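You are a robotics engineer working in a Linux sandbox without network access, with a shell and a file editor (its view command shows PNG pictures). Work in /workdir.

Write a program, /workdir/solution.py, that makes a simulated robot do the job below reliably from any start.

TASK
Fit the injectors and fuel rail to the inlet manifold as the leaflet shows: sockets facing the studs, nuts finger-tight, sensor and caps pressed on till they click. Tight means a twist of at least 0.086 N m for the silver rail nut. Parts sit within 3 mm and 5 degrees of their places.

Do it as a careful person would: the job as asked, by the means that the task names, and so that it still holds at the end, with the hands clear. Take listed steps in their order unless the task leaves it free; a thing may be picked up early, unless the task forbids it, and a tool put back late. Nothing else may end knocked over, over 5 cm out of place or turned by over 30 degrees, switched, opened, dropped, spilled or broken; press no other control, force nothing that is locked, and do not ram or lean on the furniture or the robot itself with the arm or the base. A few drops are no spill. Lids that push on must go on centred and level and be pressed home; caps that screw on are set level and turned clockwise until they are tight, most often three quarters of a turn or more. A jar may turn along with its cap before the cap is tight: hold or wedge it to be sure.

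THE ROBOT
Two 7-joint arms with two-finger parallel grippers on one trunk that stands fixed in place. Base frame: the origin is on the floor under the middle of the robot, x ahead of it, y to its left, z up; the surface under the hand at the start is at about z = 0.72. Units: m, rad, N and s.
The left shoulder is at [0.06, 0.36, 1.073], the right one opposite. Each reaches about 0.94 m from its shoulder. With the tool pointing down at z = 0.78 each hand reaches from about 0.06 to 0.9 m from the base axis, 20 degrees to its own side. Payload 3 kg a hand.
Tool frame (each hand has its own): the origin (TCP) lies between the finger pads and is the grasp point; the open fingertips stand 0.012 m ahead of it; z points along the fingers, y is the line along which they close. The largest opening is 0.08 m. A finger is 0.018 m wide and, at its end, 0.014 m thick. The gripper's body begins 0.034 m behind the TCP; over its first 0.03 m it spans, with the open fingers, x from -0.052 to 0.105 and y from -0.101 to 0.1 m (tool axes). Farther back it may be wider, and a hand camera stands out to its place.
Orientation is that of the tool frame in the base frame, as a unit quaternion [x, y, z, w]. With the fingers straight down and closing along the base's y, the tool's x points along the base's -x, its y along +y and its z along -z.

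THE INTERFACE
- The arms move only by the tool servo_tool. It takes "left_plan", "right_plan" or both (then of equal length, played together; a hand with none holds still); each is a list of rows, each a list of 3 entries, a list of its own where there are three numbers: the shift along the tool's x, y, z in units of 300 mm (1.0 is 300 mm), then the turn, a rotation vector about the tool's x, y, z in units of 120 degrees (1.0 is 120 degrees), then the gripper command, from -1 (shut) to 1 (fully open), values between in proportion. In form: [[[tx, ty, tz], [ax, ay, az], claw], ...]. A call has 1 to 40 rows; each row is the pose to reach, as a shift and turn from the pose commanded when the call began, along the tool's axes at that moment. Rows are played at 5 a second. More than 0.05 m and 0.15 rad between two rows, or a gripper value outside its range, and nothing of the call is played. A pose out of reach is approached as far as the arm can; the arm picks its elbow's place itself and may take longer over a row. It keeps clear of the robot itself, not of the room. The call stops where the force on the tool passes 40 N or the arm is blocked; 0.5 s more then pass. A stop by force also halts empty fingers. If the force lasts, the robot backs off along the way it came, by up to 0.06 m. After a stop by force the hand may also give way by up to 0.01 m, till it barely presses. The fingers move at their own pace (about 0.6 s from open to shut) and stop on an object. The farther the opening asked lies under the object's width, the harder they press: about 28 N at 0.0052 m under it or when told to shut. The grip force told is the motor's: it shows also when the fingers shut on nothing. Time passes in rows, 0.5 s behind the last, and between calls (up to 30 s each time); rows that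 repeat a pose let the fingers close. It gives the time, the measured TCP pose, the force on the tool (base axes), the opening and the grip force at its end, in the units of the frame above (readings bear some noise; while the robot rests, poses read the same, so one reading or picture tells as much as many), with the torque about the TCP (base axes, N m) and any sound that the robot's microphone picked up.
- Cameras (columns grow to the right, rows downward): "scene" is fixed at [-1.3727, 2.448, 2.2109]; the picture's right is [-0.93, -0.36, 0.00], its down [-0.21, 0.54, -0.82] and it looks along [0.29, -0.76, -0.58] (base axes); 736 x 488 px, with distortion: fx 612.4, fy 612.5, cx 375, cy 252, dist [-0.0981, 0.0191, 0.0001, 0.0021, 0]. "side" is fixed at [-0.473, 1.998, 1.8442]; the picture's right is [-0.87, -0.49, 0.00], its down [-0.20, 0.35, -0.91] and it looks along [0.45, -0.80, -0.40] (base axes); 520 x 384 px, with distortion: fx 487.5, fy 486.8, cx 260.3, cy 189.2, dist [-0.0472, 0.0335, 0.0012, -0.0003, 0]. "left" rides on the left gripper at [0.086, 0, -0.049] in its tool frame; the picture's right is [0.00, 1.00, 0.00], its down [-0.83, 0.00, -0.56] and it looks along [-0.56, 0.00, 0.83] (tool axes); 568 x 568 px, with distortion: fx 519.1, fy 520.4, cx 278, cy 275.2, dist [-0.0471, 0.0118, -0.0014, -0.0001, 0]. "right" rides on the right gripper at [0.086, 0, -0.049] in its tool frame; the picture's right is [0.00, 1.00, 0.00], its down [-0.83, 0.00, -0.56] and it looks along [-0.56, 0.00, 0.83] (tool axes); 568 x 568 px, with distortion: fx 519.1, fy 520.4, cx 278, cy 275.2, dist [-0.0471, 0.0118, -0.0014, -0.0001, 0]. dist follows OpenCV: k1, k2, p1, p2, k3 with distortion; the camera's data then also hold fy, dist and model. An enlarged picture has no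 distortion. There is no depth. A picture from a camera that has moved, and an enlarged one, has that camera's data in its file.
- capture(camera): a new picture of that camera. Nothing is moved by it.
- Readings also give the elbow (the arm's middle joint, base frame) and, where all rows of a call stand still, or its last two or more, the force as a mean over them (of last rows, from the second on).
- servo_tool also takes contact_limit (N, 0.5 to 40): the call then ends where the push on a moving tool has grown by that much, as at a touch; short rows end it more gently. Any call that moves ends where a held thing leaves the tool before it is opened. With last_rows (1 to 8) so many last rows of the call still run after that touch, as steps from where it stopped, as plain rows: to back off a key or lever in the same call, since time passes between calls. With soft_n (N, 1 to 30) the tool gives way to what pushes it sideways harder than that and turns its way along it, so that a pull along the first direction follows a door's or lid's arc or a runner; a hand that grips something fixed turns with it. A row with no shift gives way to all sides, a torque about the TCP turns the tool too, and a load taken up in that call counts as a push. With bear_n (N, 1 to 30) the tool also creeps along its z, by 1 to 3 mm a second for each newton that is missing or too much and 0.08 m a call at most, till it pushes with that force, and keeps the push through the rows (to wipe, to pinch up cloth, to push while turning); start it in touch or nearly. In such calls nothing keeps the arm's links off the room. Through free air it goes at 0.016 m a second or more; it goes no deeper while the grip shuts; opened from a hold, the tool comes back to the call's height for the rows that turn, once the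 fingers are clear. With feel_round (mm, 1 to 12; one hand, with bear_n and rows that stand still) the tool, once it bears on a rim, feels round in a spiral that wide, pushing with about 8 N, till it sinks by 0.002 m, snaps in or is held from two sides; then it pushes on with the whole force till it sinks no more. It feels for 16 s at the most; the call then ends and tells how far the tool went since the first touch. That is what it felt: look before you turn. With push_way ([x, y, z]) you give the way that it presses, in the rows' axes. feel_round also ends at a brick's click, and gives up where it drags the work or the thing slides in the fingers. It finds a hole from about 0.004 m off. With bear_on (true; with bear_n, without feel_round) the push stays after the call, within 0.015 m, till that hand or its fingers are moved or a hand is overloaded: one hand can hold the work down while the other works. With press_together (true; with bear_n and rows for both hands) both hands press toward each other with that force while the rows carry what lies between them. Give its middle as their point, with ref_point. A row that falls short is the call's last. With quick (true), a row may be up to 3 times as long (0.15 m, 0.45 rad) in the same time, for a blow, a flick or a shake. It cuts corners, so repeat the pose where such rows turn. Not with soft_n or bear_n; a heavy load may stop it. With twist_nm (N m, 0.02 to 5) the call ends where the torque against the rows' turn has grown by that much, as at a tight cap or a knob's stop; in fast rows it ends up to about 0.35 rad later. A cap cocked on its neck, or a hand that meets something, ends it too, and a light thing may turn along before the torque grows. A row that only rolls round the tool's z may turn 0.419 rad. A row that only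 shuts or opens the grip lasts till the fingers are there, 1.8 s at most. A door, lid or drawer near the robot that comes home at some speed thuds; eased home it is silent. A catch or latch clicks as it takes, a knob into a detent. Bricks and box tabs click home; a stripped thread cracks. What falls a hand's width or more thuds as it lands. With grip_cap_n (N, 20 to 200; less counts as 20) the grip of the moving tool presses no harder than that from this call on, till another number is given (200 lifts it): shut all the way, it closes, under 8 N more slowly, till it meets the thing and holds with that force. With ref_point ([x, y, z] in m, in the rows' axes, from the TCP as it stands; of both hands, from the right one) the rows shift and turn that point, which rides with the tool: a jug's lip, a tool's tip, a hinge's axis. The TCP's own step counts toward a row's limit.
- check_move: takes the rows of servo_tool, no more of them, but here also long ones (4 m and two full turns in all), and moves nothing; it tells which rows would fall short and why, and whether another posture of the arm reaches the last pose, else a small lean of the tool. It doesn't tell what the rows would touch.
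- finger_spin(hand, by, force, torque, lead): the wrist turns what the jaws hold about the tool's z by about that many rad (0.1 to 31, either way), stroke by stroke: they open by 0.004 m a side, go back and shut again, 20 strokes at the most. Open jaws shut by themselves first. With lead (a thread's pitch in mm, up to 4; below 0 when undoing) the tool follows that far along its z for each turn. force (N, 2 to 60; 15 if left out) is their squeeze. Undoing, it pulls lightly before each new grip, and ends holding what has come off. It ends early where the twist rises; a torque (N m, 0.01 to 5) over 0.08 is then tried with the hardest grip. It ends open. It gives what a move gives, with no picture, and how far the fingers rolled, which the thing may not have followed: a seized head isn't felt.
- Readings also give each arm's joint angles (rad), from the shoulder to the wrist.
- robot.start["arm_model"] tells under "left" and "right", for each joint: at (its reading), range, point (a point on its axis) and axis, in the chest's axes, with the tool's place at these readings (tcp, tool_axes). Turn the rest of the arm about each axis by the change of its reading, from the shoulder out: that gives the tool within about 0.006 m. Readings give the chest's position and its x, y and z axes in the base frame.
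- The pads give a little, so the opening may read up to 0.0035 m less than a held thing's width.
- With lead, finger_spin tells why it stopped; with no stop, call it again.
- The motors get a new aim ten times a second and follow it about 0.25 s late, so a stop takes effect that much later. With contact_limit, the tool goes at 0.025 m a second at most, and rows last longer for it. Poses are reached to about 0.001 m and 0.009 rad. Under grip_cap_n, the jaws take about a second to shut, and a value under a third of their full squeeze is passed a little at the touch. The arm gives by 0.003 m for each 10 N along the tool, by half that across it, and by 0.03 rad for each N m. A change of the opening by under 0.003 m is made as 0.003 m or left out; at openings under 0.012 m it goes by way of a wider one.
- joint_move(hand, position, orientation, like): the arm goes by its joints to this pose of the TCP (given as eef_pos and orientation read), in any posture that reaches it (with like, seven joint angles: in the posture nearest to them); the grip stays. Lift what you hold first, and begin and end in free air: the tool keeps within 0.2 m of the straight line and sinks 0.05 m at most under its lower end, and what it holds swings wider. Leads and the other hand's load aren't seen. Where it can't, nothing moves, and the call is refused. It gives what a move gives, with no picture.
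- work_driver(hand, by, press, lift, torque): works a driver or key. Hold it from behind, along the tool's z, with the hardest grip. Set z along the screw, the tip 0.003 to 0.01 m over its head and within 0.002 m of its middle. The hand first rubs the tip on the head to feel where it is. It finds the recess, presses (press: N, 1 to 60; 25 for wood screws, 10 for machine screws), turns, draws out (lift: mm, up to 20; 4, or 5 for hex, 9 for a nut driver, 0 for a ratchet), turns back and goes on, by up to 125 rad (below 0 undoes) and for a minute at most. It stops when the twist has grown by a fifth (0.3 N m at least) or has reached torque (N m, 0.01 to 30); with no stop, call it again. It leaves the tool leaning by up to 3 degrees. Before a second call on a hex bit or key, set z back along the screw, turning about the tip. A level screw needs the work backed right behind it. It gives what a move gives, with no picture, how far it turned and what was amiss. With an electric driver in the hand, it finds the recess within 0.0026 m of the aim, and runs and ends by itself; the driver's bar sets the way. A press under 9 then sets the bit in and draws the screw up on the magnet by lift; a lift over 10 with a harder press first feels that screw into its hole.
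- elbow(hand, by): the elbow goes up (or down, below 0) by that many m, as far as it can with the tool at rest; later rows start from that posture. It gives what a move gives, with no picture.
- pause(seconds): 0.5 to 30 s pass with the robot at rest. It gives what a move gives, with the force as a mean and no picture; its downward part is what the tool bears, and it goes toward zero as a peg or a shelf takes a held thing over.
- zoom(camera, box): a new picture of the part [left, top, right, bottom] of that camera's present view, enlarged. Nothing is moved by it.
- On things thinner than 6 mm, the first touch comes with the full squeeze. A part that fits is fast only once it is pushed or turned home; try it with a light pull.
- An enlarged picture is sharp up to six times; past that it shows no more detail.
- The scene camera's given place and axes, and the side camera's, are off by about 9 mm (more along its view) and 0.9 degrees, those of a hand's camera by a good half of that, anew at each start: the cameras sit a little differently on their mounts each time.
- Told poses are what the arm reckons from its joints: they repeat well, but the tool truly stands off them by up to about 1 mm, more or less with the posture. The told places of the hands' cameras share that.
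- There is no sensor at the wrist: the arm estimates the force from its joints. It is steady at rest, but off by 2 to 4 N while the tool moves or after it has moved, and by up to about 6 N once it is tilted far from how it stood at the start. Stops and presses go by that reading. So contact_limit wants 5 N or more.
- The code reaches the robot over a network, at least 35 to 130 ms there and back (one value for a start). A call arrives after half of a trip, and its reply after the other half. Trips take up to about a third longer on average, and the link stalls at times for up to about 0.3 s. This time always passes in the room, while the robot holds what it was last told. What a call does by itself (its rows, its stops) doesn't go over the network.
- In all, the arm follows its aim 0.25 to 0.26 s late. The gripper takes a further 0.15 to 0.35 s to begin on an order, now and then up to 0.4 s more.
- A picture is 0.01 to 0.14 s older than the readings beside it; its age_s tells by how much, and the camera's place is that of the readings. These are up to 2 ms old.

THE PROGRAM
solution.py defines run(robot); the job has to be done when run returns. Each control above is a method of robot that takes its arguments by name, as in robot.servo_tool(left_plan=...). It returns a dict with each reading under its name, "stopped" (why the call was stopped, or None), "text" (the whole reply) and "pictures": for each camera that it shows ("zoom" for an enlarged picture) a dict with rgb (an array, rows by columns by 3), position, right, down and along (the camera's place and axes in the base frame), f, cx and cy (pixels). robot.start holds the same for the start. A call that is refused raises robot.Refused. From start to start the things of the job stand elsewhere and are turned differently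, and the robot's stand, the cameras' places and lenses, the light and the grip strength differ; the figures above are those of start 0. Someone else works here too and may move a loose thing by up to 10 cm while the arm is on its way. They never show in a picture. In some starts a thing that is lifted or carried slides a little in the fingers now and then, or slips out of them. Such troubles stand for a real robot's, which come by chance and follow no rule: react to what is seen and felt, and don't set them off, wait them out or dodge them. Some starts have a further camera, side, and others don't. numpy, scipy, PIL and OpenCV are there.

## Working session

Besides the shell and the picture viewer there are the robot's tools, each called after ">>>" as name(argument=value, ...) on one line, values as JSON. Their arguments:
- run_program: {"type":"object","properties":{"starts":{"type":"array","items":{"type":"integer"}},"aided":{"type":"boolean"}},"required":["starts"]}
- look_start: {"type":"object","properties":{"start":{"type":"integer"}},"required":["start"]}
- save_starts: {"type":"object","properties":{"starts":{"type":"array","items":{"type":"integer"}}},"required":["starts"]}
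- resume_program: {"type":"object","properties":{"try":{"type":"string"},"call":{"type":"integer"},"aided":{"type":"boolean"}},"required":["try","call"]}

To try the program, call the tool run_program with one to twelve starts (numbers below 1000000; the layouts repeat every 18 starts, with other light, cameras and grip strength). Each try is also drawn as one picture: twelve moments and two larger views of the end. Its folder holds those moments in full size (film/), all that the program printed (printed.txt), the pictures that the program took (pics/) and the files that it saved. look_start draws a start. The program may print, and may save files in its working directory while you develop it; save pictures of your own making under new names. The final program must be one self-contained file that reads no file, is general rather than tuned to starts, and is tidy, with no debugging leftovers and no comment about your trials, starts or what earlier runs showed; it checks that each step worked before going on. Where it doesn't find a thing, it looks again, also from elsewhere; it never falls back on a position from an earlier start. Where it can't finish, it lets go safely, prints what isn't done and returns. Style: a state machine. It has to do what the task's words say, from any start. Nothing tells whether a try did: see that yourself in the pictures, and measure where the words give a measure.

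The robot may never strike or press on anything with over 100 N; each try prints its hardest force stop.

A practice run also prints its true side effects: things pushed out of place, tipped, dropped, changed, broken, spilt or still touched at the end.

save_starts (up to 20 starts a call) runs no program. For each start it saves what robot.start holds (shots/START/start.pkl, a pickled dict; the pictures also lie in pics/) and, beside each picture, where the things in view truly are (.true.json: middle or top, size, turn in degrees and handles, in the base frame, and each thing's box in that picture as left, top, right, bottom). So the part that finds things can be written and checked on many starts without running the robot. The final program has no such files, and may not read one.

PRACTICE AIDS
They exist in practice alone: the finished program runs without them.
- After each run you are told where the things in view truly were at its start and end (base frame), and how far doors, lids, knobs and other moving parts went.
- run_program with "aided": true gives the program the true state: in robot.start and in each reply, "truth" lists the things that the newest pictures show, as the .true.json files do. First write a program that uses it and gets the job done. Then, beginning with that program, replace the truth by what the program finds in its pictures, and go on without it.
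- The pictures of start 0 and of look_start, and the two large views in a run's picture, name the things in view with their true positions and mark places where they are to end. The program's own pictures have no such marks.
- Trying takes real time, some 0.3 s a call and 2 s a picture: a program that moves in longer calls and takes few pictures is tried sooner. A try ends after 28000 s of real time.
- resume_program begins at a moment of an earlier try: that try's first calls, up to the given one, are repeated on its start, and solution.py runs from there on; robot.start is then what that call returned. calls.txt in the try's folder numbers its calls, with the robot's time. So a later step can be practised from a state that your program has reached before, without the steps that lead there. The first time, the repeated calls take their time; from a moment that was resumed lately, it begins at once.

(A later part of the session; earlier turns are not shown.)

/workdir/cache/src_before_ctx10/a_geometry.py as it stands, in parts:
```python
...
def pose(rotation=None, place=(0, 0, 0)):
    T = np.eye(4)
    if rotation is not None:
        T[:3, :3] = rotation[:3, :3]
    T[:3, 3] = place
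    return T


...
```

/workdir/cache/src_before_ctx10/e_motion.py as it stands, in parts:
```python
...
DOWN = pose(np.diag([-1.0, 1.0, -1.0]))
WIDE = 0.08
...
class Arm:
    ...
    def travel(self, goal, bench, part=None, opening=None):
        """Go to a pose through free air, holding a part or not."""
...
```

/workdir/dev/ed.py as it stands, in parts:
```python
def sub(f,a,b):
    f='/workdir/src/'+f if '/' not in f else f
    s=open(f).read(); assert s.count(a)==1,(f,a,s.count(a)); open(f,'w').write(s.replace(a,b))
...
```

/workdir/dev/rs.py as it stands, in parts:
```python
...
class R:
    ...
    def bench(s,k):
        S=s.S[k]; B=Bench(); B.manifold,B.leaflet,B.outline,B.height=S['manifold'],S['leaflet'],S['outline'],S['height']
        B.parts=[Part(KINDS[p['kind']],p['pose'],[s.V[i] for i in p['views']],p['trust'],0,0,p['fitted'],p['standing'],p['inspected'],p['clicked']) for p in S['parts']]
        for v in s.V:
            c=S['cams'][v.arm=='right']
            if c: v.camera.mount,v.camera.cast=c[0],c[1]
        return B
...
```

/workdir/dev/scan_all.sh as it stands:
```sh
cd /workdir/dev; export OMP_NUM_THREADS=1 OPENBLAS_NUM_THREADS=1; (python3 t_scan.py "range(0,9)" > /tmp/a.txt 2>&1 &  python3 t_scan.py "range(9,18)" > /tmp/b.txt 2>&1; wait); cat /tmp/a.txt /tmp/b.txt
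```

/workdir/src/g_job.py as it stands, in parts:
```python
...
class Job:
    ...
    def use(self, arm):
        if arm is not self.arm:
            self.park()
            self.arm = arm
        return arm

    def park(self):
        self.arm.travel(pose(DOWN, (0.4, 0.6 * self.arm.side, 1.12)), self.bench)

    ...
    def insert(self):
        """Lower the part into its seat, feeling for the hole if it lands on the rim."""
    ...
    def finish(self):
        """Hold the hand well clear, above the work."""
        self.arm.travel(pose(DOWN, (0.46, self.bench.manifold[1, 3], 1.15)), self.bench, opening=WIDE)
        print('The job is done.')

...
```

```bash
cd /workdir; cat src/e_motion.py
```

```text
# ---------------------------------------------------------------------------------------------
# Reach, room and moves
# ---------------------------------------------------------------------------------------------

DOWN = pose(np.diag([-1.0, 1.0, -1.0]))
WIDE = 0.08
GIVE = 0.5 * MM         # of the arm, for each newton
AMPLE = 0.018           # room enough for a fast move
QUARTERS = np.array([0.25, 0.5, 0.75])
LIFTS = [(0.03, 0), (0.08, 0), (0.14, 0), (0.2, 0), (0.2, 0.1), (0.32, 0.05)]       # up, and in toward the robot
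BOWS = (0, 0.2, -0.2, 0.4, -0.4, 0.65, -0.65)
GATES = [(-0.12, y, 0) for y in (0, -0.04, 0.04, -0.08, 0.08)] + [(x, y, 0) for x in (-0.1, 0, 0.075) for y in (-0.16, 0.16)]


class Trouble(Exception):
    """A step did not go as planned."""


class Chain:
    """The kinematics of one arm. Every method takes many postures or poses at once."""

    EASY = np.array([0, 0.2, 0, 1.9, 0, 1.2, 0])
    ELBOW_OUT = np.array([-1.1, 0.9, 1.2, 2.1, -1, 1.2, 0])
    BALLS = np.array([(0, 0), (0.25, 0), (0.5, 0), (0, 0.075), (0.25, 0.045)])      # share toward the elbow, and m sideways

    def __init__(self, model, chest):
        self.zero = np.array(model['at'])
        self.low, self.high = np.array(model['range']).T
        self.points = apply(chest, model['point'])
        self.axes = unit(model['axis']) @ chest[:3, :3].T
        self.home = chest @ pose(Rotation.from_matrix(np.array(model['tool_axes']).T).as_matrix(), model['tcp'])

    def forward(self, q):
        """The tool's pose, the Jacobian, and the middles of balls that enclose the wrist and the forearm."""
        R, p = np.tile(np.eye(3), (len(q), 1, 1)), np.zeros((len(q), 3))
        points, axes = [], []
        for point, axis, by in zip(self.points, self.axes, (q - self.zero).T[:, :, None, None]):
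            points.append(R @ point + p)
            axes.append(R @ axis)
            K = np.cross(np.eye(3), axis)
            R = R @ (np.eye(3) + np.sin(by) * K + (1 - np.cos(by)) * (K @ K))
            p = points[-1] - R @ point
        T = np.tile(np.eye(4), (len(q), 1, 1))
        T[:, :3, :3], T[:, :3, 3] = R @ self.home[:3, :3], R @ self.home[:3, 3] + p
        points, axes = np.stack(points, 1), np.stack(axes, 1)
        balls = points[:, None, 5] + self.BALLS @ np.stack([points[:, 3] - points[:, 5], axes[:, 5]], 1)
        return T, np.concatenate([np.cross(axes, T[:, None, :3, 3] - points), axes], 2).transpose(0, 2, 1), balls

    def strains(self, q):
        """For each joint, how ill at ease it is."""
        margin = np.minimum(q - self.low, self.high - q)
        cost = (np.maximum(0.5 - margin, 0) / 0.4) ** 2 + (0.03, 0.03, 0.06, 0.03, 0.06, 0.03, 0.03) * (q - self.EASY) ** 2
        cost[:, 2] += (np.maximum(np.abs(q[:, 2]) - 1.6, 0) / 0.5) ** 2
        cost[:, 3] += (np.maximum(0.95 - q[:, 3], 0) / 0.4) ** 2
        cost[:, 5] += (np.maximum(0.6 - q[:, 5], 0) / 0.6) ** 2 + (np.maximum(q[:, 5] - 2.2, 0) / 0.4) ** 2
        return cost

    def strain(self, q):
        return self.strains(q).sum(1)

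    def pursue(self, q, goals, steps, ease=0.0):
        """Move the joints as little as will reach the goals; give the postures and which have arrived."""
        for k in range(steps + 1):
            T, J, _ = self.forward(q)
            miss = np.hstack([goals[:, :3, 3] - T[:, :3, 3], rotation_vector(goals[:, :3, :3] @ T[:, :3, :3].transpose(0, 2, 1))])
            if k == steps:
                return q, (norm(miss[:, :3]) < 2 * MM) & (norm(miss[:, 3:]) < 0.01)
            relief = -(self.strains(q + 1e-3) - self.strains(q - 1e-3)) / 2e-3 * ease if ease and k < steps - 3 else 0 * q
            relief = relief / np.maximum(norm(relief) / 0.25, 1)[:, None]
            pull = np.linalg.solve(J @ J.transpose(0, 2, 1) + 2e-4 * np.eye(6), miss[..., None] - J @ relief[..., None])
            by = (J.transpose(0, 2, 1) @ pull)[..., 0] + relief
            q = np.clip(q + by / np.maximum(np.abs(by).max(1, keepdims=True) / 0.5, 1), self.low + 0.06, self.high - 0.06)
            q[:, 3] = np.clip(q[:, 3], 0.52, 2.86)

    def solve(self, goals):
        """The easiest postures for tool poses, and their strain; it is infinite out of reach."""
        best, least = np.tile(self.EASY, (len(goals), 1)), np.full(len(goals), np.inf)
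        wrist = goals[:, :3, 3] - 0.2 * goals[:, :3, 2] - self.points[0]
        for start, toll in ((self.EASY, 0), (self.ELBOW_OUT, 0.6)):
            todo = np.flatnonzero((least > 0.5 + toll) & (norm(wrist) < 0.82))
            if not len(todo):
                break
            q = np.tile(start, (len(todo), 1))
            q[:, 0] += np.arctan2(wrist[todo, 1], wrist[todo, 0]) * np.sign(self.axes[0, 2])
            T, J, _ = self.forward(q)
            roll = (rotation_vector(goals[todo, :3, :3] @ T[:, :3, :3].transpose(0, 2, 1)) * J[:, 3:, 6]).sum(1)
            middle = (self.low[6] + self.high[6]) / 2
            q[:, 6] = (roll - middle + math.pi) % (2 * math.pi) + middle - math.pi
            q, arrived = self.pursue(q, goals[todo], 18, ease=0.6)
            strain = np.where(arrived, self.strain(q) + toll, np.inf)
            better = strain < least[todo]
            best[todo[better]], least[todo[better]] = q[better], strain[better]
        return best, least

    def follow(self, q, path):
        """The postures along a path of poses, or None if the arm can't follow it smoothly."""
        postures = [q[None]]
        for T in path:
            q, arrived = self.pursue(postures[-1], T[None], 3)
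            if not arrived[0] or np.abs(q - postures[-1]).max() > 0.8:
                return None
            postures.append(q)
        return np.vstack(postures)


class Field:
    """The distance to a shape, looked up in a grid."""

    def __init__(self, shape, step, limit):
        self.step, self.low = step, shape.corners.min(0) - limit - step
        axes = [np.arange(low, high, step) for low, high in zip(self.low, shape.corners.max(0) + limit + 2 * step)]
        self.values = np.array([distance(shape.solids, np.stack(np.meshgrid([x], *axes[1:], indexing='ij'), -1)[0], limit)
                                for x in axes[0]], np.float32)

    def least(self, poses, points):
        """For each pose of the shape, its distance to the nearest of the points."""
        def look_up(some):
            local = (points[None] - some[:, None, :3, 3]).astype(np.float32) @ some[:, :3, :3].astype(np.float32)
            index = np.clip((local - self.low) / self.step + 0.5, 0, np.array(self.values.shape) - 1).astype(np.intp)
            return self.values[index[..., 0], index[..., 1], index[..., 2]].min(1)
        return batched(look_up, poses, size=100)


HAND_FIELD = Field(HAND, 2 * MM, 0.03)
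HAND_POINTS = np.vstack([HAND.corners[(HAND.corners[:, 2] > -0.11) | (np.abs(HAND.corners[:, :2]).max(1) > 0.03)],
                         np.array([(x, y, z) for x, z in ((16, -34), (-16, -34), (20, -38), (-20, -38)) for y in range(-80, 81, 10)]) * MM])
FINGER_POINTS = FINGER.skin[(FINGER.skin[:, 1] > 12 * MM) | (FINGER.skin[:, 2] > 5 * MM) | (np.abs(FINGER.skin[:, 0]) > 8 * MM)][::2]
FINGER_POINTS = np.vstack([FINGER_POINTS, FINGER.corners])


def finger_points(opening):
    """Points on both fingers in the tool frame, for one opening or for each of many."""
    left = FINGER_POINTS + np.multiply.outer(opening, EY / 2)[..., None, :]
    return np.concatenate([left, left * (-1, -1, 1)], -2)


class Room:
    """How much room the hand has among the things on the bench; the leaflet counts as closer than it is."""

    def __init__(self, bench, without=None):
        self.height, self.solids = bench.height, bench.solids(without)
        things = [(shape, bench.manifold) for shape in (MANIFOLD, RACK, BLOCK) if bench.manifold is not None]
        things += [(part.kind.shape, part.pose) for part in bench.parts if part is not without]
        if bench.leaflet is not None:
            things.append((LEAFLET, bench.leaflet @ shift(-8 * MM)))
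            self.solids = self.solids + LEAFLET.placed(things[-1][1])
        points = np.vstack([apply(T, shape.skin) for shape, T in things] + [np.zeros((1, 3))])
        self.points = points[np.unique((points / (5 * MM)).round(), axis=0, return_index=True)[1]]

    def around(self, poses, points, floor=1):
        """The room round points that ride with each pose; the room over the bench top counts floor times."""
        at = spread_out(poses, points)
        return np.minimum(distance(self.solids, at), (at[..., 2] - self.height) * floor).min(1)

    def fingers(self, tools, opening, floor=1):
        return batched(lambda some, openings: self.around(some, finger_points(openings), floor),
                       tools, np.broadcast_to(opening, len(tools)), size=500)

    def body(self, tools):
        def room_of(some):
            corners = spread_out(some, HAND.corners)
            low, high = corners.min((0, 1)) - 0.03, corners.max((0, 1)) + 0.03
            near = self.points[((self.points > low) & (self.points < high)).all(1)]
            room = self.around(some, HAND_POINTS)
            return np.minimum(room, HAND_FIELD.least(some, near)) if len(near) else room
        return batched(room_of, tools, size=500)

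    def hand(self, tools, opening, load=None):
        """The room round the whole hand and the points that it carries."""
        room = np.minimum(self.fingers(tools, opening), self.body(tools))
        return room if load is None else np.minimum(room, self.around(tools, load))

    def links(self, balls):
        """The room round the wrist and the forearm."""
        return np.minimum(distance(self.solids, balls, 0.12), balls[..., 2] - self.height).min(1) - 0.085


def divided(way, step=0.04, arc=0.13):
    """Evenly spaced poses along a way, without its first."""
    path = []
    for A, B in zip(way, way[1:]):
        length, swept = gap(A, B)
        count = max(1, math.ceil(length / step), math.ceil(swept / arc))
        path += [between(A, B, (k + 1) / count) for k in range(count)]
    return path


def evenly(way):
    """Poses along a way, about one row of the arm apart."""
    fine = [way[0]] + divided(way, 0.005, 0.016)
    gone = np.cumsum([0] + [max(length / 0.04, swept / 0.125) for length, swept in map(gap, fine, fine[1:])])
    marks = np.linspace(0, gone[-1], math.ceil(gone[-1] + 1e-6) + 1)[1:]
    return [fine[min(k, len(fine) - 1)] for k in np.searchsorted(gone, marks)]


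def bowed(A, B, turning, bow):
    """A way between two poses that is turned as given at its quarters, and whose middle lies off the line by a vector."""
    return [A, *(pose(R, A[:3, 3] + share * (B[:3, 3] - A[:3, 3]) + math.sin(math.pi * share) * bow)
                 for R, share in zip(turning, QUARTERS)), B]


def at_height(T, z):
    return moved(T, max(z - T[2, 3], 0) * EZ)


class Arm:
    """One arm with its gripper and camera."""

    def __init__(self, link, name):
        self.link, self.name = link, name
        start = link.robot.start
        self.chain = Chain(link.model[name], pose(np.array(start['chest axes']).T, start['chest position']))
        self.side = np.sign(self.chain.points[0, 1])
        self.aim = self.opening
        self.camera = None

    @property
    def tool(self):
        reading = self.link.reading
        return pose(Rotation.from_quat(reading[self.name + '_orientation']).as_matrix(), reading[self.name + '_eef_pos'])

    @property
    def joints(self):
        return np.array(self.link.reading[self.name + '_joint angles'])

    @property
    def opening(self):
        return self.link.reading[self.name + '_gripper_width']

    @property
    def force(self):
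        return np.array(self.link.reading[self.name + '_wrist_force'])

    def play(self, path, opening=None, **options):
        """Take the tool through poses that lie close together; give why it stopped, if it did."""
        self.aim = self.aim if opening is None else opening
        for first in range(0, len(path), 40):
            steps = [inverse(self.tool) @ T for T in path[first:first + 40]]
            rows = [[(T[:3, 3] / 0.3).tolist(), (rotation_vector(T) / (120 * DEG)).tolist(),
                     float(np.clip(2 * self.aim / WIDE - 1, -1, 1))] for T in steps]
            if stopped := self.link.call('servo_tool', **{self.name + '_plan': rows}, **options)['stopped']:
                return stopped
        return None

    def go(self, *way, opening=None, step=0.04, rest=0, **options):
        path = divided([self.tool, *way], step)
        return self.play(path + path[-1:] * rest, opening, **options)

    def creep(self, T, limit=8, step=5 * MM):
        """Go slowly toward a pose till something is touched; give how much of the way is left."""
        self.go(T, step=step, contact_limit=limit)
        return gap(self.tool, T)[0]

    def push(self, force, **options):
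        """Bear straight down."""
        return self.play([self.tool] * 6, bear_n=force, push_way=(-self.tool[2, :3]).tolist(), **options)

    def press(self, force):
        """Bear straight down, then take back the way by which the arm has given."""
        if not self.push(force):
            self.play([moved(self.tool, force * GIVE * EZ)])

    def grip(self, opening, **options):
        return self.play([self.tool], opening, **options)

    def look(self, point=None, radius=None):
        """A picture of all that the camera sees, or of what lies within a radius of a point."""
        size = self.link.picture_size
        box = [0, 0, size, size]
        if point is not None:
            x, y, z = apply(inverse(self.tool @ self.camera.mount), point)
            half = np.clip(self.link.focus * radius / z, size / 12, size / 2)
            u, v = np.clip(size / 2 + self.link.focus * np.array([x, y]) / z, half, size - half)
            box = [float(edge) for edge in (u - half, v - half, u + half, v + half)]
        picture = self.link.call('zoom', camera=self.name, box=box)['pictures']['zoom']
        told = pose(Rotation.from_matrix(np.column_stack([picture[k] for k in ('right', 'down', 'along')])).as_matrix(),
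                    picture['position'])
        if self.camera is None:
            self.told_mount = inverse(self.tool) @ told
            self.camera = Camera(self.told_mount)
        return View(picture, self.camera, pose(told @ inverse(self.told_mount), self.tool[:3, 3]), self.opening)

    def berth(self, path, room, load, opening):
        """The least room that the hand, and the points it carries, have along a path, but for its tight ends."""
        tools = np.array(divided([self.tool, *path], 0.012, 0.08))
        clear = room.hand(tools, opening, load)
        leaving = 0.25 * norm(tools[:, :3, 3] - self.tool[:3, 3]) + min(clear[0], 4 * MM)
        arriving = 0.25 * norm(tools[:, :3, 3] - tools[-1, :3, 3]) + np.clip(clear[-1], 1 * MM, 4 * MM)
        return clear[clear < np.minimum(leaving, arriving) - 2 * MM].min(initial=AMPLE)

    def turning(self, goal, posture):
        """How the tool is turned after one, two and three quarters of the way to a pose."""
        if gap(self.tool, goal)[1] < 1.2:
            return [between(self.tool, goal, share) for share in QUARTERS]
        return self.chain.forward(self.joints + QUARTERS[:, None] * (posture - self.joints))[0]

    def ways(self, goal, posture, bench):
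        """Paths to a pose, from low and direct ones to high ones that keep near the robot."""
        start, turning = self.tool, self.turning(goal, posture)
        for rise, pull, level, back in [(0, 0, False, 0)] + [(*lift, level, back) for back in (0, 0.06)
                                                             for lift in LIFTS for level in (False, True)]:
            first, last = start @ shift(z=-back), goal @ shift(z=-back)
            top = max(first[2, 3], last[2, 3], bench.height + rise + 0.08)
            A, B = (at_height(T, top if level else min(T[2, 3] + rise, top)) for T in (first, last))
            yield evenly([start, first, *bowed(A, B, turning, -pull * EX), last, goal])

    def tracks(self, goal, posture, bench):
        """Ways to a pose, direct or by a gate at the manifold's side, that pass over little where a part may get lost."""
        start, turning = self.tool, self.turning(goal, posture)

        def risk(way):
            places = np.array(way)[:, :3, 3]
            gone = np.cumsum([0, *norm(np.diff(places, axis=0))])
            steps = np.arange(0, gone[-1], 0.01)
            return bench.hazard(np.column_stack([np.interp(steps, gone, axis) for axis in places.T])).sum()
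        gates = [goal] + [pose(goal, (x, y, goal[2, 3])) for x, y, _ in apply(bench.manifold, GATES)]
        ways = [min(([*bowed(start, gate, turning, bow * np.cross(EZ, gate[:3, 3] - start[:3, 3])), goal] for bow in BOWS), key=risk)
                for gate in gates]
        return ways[:1] + sorted(ways[1:], key=risk)[:4]

    def low_ways(self, goal, posture, bench, room, load, opening):
        """Paths along the tracks to a pose that keep a load just clear of the things below."""
        start = self.tool
        ladder = min(start[2, 3], goal[2, 3]) + np.arange(0, 0.25, 0.02)
        for track in self.tracks(goal, posture, bench):
            tools = np.array([start, *divided(track, 0.025)])
            rungs = np.repeat(tools, len(ladder), 0)
            rungs[:, 2, 3] = np.tile(ladder, len(tools))
            tight = room.hand(rungs, opening, load).reshape(len(tools), -1) < 1.4 * AMPLE
            least = np.where(tight, ladder + 0.02, ladder[0]).max(1)
            least[[0, -1]] = np.maximum(least[[0, -1]], (start[2, 3], goal[2, 3]))
            apart = np.abs(np.subtract.outer(*[np.arange(len(tools))] * 2))
            tools[:, 2, 3] = (least - 0.025 * np.maximum(apart - 1, 0)).max(1)
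            yield evenly([start, *tools, goal])

    def best_way(self, goal, posture, bench, room, load, opening):
        """The path to a pose that has most room, is safest for a load and leaves the arm most at ease; its strain and room."""
        def risk(path):
            return 0 if load is None else bench.hazard(spread_out(np.array(path), load.mean(0)[None])[:, 0]).sum()
        options, paths = [], self.ways(goal, posture, bench)
        if load is not None:
            paths = sorted([*paths, *self.low_ways(goal, posture, bench, room, load, opening)], key=risk)
        for path in paths:
            berth = self.berth(path, room, load, opening)
            postures = self.chain.follow(self.joints, path) if berth > 3 * MM else None
            if postures is not None and room.links(self.chain.forward(postures)[2]).min() > 0:
                strain = self.chain.strain(postures[-1:])[0]
                options.append((strain + 3 * (1 - berth / AMPLE) ** 2 + 0.3 * risk(path), strain, berth, path))
                if sum(option[2] == AMPLE for option in options) > 3 * (strain > self.chain.strain(posture[None])[0] + 0.5):
                    break
        return min(options, key=lambda option: option[0], default=(np.inf, np.inf, 0, None))[1:]

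    def travel(self, goal, bench, part=None, opening=None):
        """Go to a pose through free air, holding a part or not."""
        room = Room(bench, part)
        load = None if part is None else apply(inverse(self.tool) @ part.pose, part.kind.shape.skin[::3])
        width = max(self.opening, opening or 0)
        (posture,), (strain,) = self.chain.solve(goal[None])
        if not np.isfinite(strain):
            raise Trouble('a pose is out of reach')
        for leeway in (0.8, np.inf):
            reached, berth, path = self.best_way(goal, posture, bench, room, load, width)
            if reached - strain < leeway:
                path = path if berth > 8 * MM else divided([self.tool, *path], 0.02, 0.07)
                if stopped := self.play(path + path[-1:], opening):
                    raise Trouble(stopped)
                if gap(self.tool, goal)[0] < 0.012 and gap(self.tool, goal)[1] < 0.05:
                    return
            if leeway < np.inf:
                self.change_posture(goal, posture, bench, room, load)
        raise Trouble('there is no free way')

    def change_posture(self, goal, posture, bench, room, load):
        """Rise, and go by the joints to a place above a pose, in the posture that suits it."""
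        def aloft(T):
            return pose(T, (np.clip(T[0, 3], 0.42, 0.62), T[1, 3], max(T[2, 3], bench.height + 0.28)))
        ups = [[self.tool @ shift(z=-back), at_height(self.tool @ shift(z=-back), bench.height + 0.2), aloft(self.tool)]
               for back in (0, 0.04, 0.1)]
        up = next((way for way in ups if self.berth(way, room, load, self.opening) > 4 * MM), None)
        if up is None:
            return
        if stopped := self.go(*up):
            raise Trouble(stopped)
        way, like = divided([goal, aloft(goal)]), posture[None]
        for T in way:
            like, _ = self.chain.pursue(like, T[None], 3)
        likes = np.vstack([like, self.chain.solve(aloft(goal)[None])[0]])
        downs = [self.chain.follow(q, [*way[::-1], goal]) for q in likes]
        like = likes[np.argmin([np.inf if down is None else self.chain.strain(down).max() for down in downs])]
        if not self.take_posture(like):
            postures = np.linspace(self.joints, like, 13)
            tools, _, balls = self.chain.forward(postures)
            if (room.links(balls).min() > 0.02 and tools[:, 2, 3].min() > bench.height + 0.18
                    and self.berth(list(tools[1:]), room, load, self.opening) == AMPLE):
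                all(self.take_posture(q) for q in postures[3::3])

    def take_posture(self, q):
        """Go to a posture by the joints; give whether the robot has found a way."""
        T = self.chain.forward(q[None])[0][0]
        try:
            reply = self.link.call('joint_move', hand=self.name, position=T[:3, 3].tolist(), like=q.tolist(),
                                   orientation=Rotation.from_matrix(T[:3, :3]).as_quat().tolist())
        except Trouble:
            return False
        if reply['stopped']:
            raise Trouble(reply['stopped'])
        return True

    def viewpoint(self, point, distances, slant, heading, bench):
        """The tool pose from which to see a point, as near to a wished slant and heading as is easy."""
        options = list(itertools.product(distances, slant + np.array([0, -15, 15, 30]) * DEG, heading + np.arange(-5, 7) * 20 * DEG))
        tools = np.array([shift(*point) @ turn(h * EZ) @ turn(-s * EY) @ pose(np.column_stack([EY, EX, -EZ])) @ shift(z=-d)
                          @ inverse(self.camera.mount) for d, s, h in options])
        postures, cost = self.chain.solve(tools)
        room = Room(bench)
        clear = np.minimum(room.hand(tools, WIDE), room.links(self.chain.forward(postures)[2]))
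        cost += [4 * abs(d - distances[0]) + 2.5 * abs(s - slant) + 1.5 * abs(h - heading) for d, s, h in options]
        cost[clear < 0.025] = np.inf
        for k in np.argsort(cost)[:np.isfinite(cost).sum()]:
            eye = (tools[k] @ self.camera.mount)[:3, 3]
            if not hidden(room.solids, eye, (point + unit(eye - point) * 0.03)[None])[0]:
                return tools[k]
        return None


class Link:
    """The robot, with the newest of its readings."""

    def __init__(self, robot):
        self.robot, self.reading = robot, dict(robot.start)
        self.model = robot.start['arm_model']
        picture = robot.start['pictures']['left']
        self.picture_size, self.focus = min(picture['rgb'].shape[:2]), picture['f']
        self.clicks = 0

    def call(self, control, **arguments):
        try:
            reply = getattr(self.robot, control)(**arguments)
        except self.robot.Refused as refusal:
            raise Trouble(f'{control} was refused: {refusal}') from None
        self.reading.update(reply)
        self.clicks += any(sound in str(reply.get('heard')) for sound in ('snap', 'click'))
        return reply
```

```bash
cd /workdir; ls runs | tail -20
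```

```text
029_start124
029_start126
029_start127
029_start128
029_start129
029_start130
030_start127
030_start131
030_start132
030_start133
030_start134
030_start135
030_start136
030_start137
031_start71
032_start71
033_start107
033_start125
033_start138
033_start143
```

View /workdir/start0/pics/000_left.png

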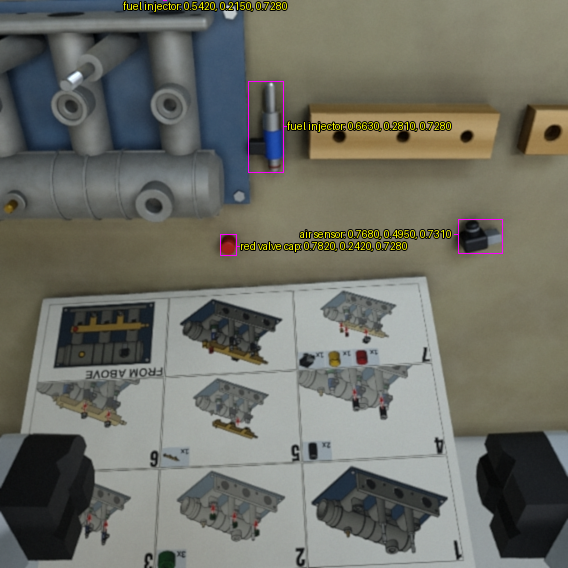

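```bash
cd /workdir; cp -r src cache/src_before_ctx11; cat > /tmp/e.py <<'E'
import sys; sys.path.insert(0,'/workdir/dev')
from ed import *
sub('g_job.py','''        """Hold the hand well clear, above the work."""
        self.arm.travel(pose(DOWN, (0.46, self.bench.manifold[1, 3], 1.15)), self.bench, opening=WIDE)
''','''        self.park()
''')
E
./py /tmp/e.py; cat dev/t_gen.py; cat dev/t_gen2.py; grep -n "\.force" dev/*.py | cut -c1-120 | head
```

```text
from fake import *
from t_plan import desc
# fresh layouts like the 18 known ones: does the planner get every part home?
BS=[bench(n) for n in range(18)]
GROUP={k:0 if k in (SEAL,INJECTOR,SENSOR,RED_CAP) else 1 if k is not RAIL else 2 for k in KINDS}
POOL={g:np.array([apply(inverse(B.manifold)@p.pose,p.kind.shape.middle)[:2] for B in BS for p in B.parts if GROUP[p.kind]==g and B.inset(p.point)>0.03]) for g in range(3)}
FIX={INJECTOR:0.5,RAIL:2,SEAL:4}
def layout(seed):
    rng=np.random.default_rng(seed); B=Bench()
    B.manifold=shift(rng.choice([.578,.628,.678]),rng.choice([-.17,-.12,-.07,-.02,-.02,.03,.03,.08,.08,.08,.13,.13,.13,.18,.23]),0.7195); B.height=0.72
    B.outline=apply(B.manifold,np.array([(-.33,-.6,0),(.47,-.6,0),(.47,.6,0),(-.33,.6,0)]))[:,:2]
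    B.leaflet=B.manifold@shift(rng.uniform(.16,.25),rng.uniform(-.11,.14))@turn(EZ*rng.uniform(-14,14)*DEG)
    for kind in KINDS:
        for _ in range(kind.count):
            while True:
                xy=rng.choice(POOL[GROUP[kind]])+rng.normal(size=2)*0.035
                rest=kind.rests[rng.integers(kind.usual)]
                T=turn(EZ*rng.uniform(0,6.3))@rest; T=moved(T,-apply(T,kind.shape.middle)*(1,1,0))
                T=shift(*(B.manifold[:2,3]+xy),B.height)@T; sk=apply(T,kind.shape.skin); c=apply(T,kind.shape.middle)
                if (distance(B.fixture,sk).min()>FIX.get(kind,10)*MM and distance(B.card,sk).min()>25*MM and (np.abs(apply(inverse(B.leaflet),c)[:2]-(.0965,0))>(.11,.225)).any() and B.inset(c)>0.06 and 0.36<norm(c[:2])<1.0
                    and min(norm(c[:2]-(0.06,0.36)),norm(c[:2]-(0.06,-0.36)))<0.85 and (not B.parts or distance([s for q in B.parts for s in q.solids],sk).min()>17*MM)): break
            B.parts.append(Part(kind,T))
    return B
def simulate(B,verbose=False):
    job=Job(Fake(0)); job.bench=B; notes=[]; hops=0
    state=job.choose
    for step in range(150):
        name=state.__name__
        if name=='finish': return True,hops,notes
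        if name=='review': job.review_due=False; state=job.choose
        elif name=='inspect': job.hemmed.inspected=True; state=job.choose
        elif name=='search': return False,hops,notes
        elif name=='approach':
            h=job.hop; hops+=1; job.arm=h.arm; at=(apply(inverse(B.manifold),h.part.point)*1e3).round()
            if verbose or h.rough or h.cost>22: notes.append(f"{'ROUGH ' if h.rough else ''}{h.part.kind.name} {at[:2]} {desc(h,B)}")
            h.part.pose=h.target if h.seat else h.part.kind.settled(h.target,B.height); h.part.standing=h.seat is not None; h.part.inspected=False
            if h.seat and h.seat.final: job.seat.part=h.part; h.part.fitted=True
            state=job.choose
        elif name=='extract':
            p=job.hemmed; state=state()
            if state.__name__=='choose': notes.append(f"NONE {p.kind.name} {(apply(inverse(B.manifold),p.point)*1e3).round()[:2]} base {p.point[:2]}")
        else: state=state()
    return False,hops,notes
if __name__=='__main__':
    import builtins; say=print; builtins.print=lambda *a,**k:None
    for seed in eval(sys.argv[1]):
        t=time.time(); ok,hops,notes=simulate(layout(seed))
        say(seed,'ok' if ok else 'FAIL',hops,'%.0fs'%(time.time()-t),' | '.join(notes),flush=True)
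from t_gen import *
def case(seed,kind,at):
    B=layout(seed); link=Link(Fake(0)); arms=[Arm(link,s) for s in ('left','right')]
    part=min(B.loose(kind),key=lambda p:norm(apply(inverse(B.manifold),p.point)[:2]*1e3-at))
    for seat in leaflet_seats():
        if seat.kind is kind: break
        p=B.loose(seat.kind)[0]; p.pose=seat.home(B); p.fitted=True
    return B,arms,part,seat
def draw(B,part,tools=(),scale=900):
    im=np.full((500,600,3),255,np.uint8); c=part.point
    def px(p): return (int(300-(p[1]-c[1])*scale),int(250-(p[0]-c[0])*scale))
    for s in B.solids(): cv2.polylines(im,[cv2.convexHull(np.array([px(q) for q in s.corners]))],True,(120,120,120),1)
    for s in part.solids: cv2.polylines(im,[cv2.convexHull(np.array([px(q) for q in s.corners]))],True,(0,0,255),1)
    for T in tools:
        for s in HAND.placed(T): cv2.polylines(im,[cv2.convexHull(np.array([px(q) for q in s.corners]))],True,(255,0,0),1)
    return im
CASES=[(204,NUT,(172,-33)),(215,SEAL,(189,266)),(219,SENSOR,(253,220)),(221,SENSOR,(270,334))]
if __name__=='__main__':
    ims=[]
    for c in CASES:
        B,arms,part,seat=case(*c); ims.append(draw(B,part)); PL=Planner(B,arms,part)
        print(c[0],'card',distance(B.card,apply(part.pose,part.kind.shape.skin),.2).min(),'fix',distance(B.fixture,apply(part.pose,part.kind.shape.skin),.2).min())
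        # pinches at any lean
        rng=np.random.default_rng(0); pts=apply(part.pose,part.kind.shape.surface(1.5*MM,2.5*MM))
        tools=DOWN@spins(360)[rng.integers(360,size=12000)]
        tools=jittered(risen(tools,rng.choice(pts,len(tools))+3*MM*EZ),3*MM,(0.25,0.45,0),rng)
        cost,tools,widths=map(np.concatenate,zip(*(pinches(some,pts) for some in np.array_split(tools,60))))
        k=np.flatnonzero(cost<10); tools,widths=tools[k],widths[k]
        fin=PL.room.fingers(tools,widths+5*MM,floor=1.5); body=PL.room.body(tools); ok=(fin>1.5*MM)&(body>2*MM)
        print('  pinches',len(k),'fingers',(fin>1.5*MM).sum(),'body',(body>2*MM).sum(),'both',ok.sum())
        for arm in arms:
            if ok.any():
                q,s=arm.chain.solve(tools[ok]); links=PL.room.links(arm.chain.forward(q)[2])
                print('  ',arm.name,'reach',np.isfinite(s).sum(),'links',(np.isfinite(s)&(links>0)).sum(),'effort',np.sort(PL.effort(arm,tools[ok]))[:4])
    cv2.imwrite('/tmp/m.png',np.vstack([np.hstack(ims[:2]),np.hstack(ims[2:])]))
dev/x_mech.py:42:    say('  ',what,'at',(arm.tool[:3,3]-home[:3,3])/MM,'F',arm.force,'op %.1f'%(arm.opening/MM),'|',[s[:
```

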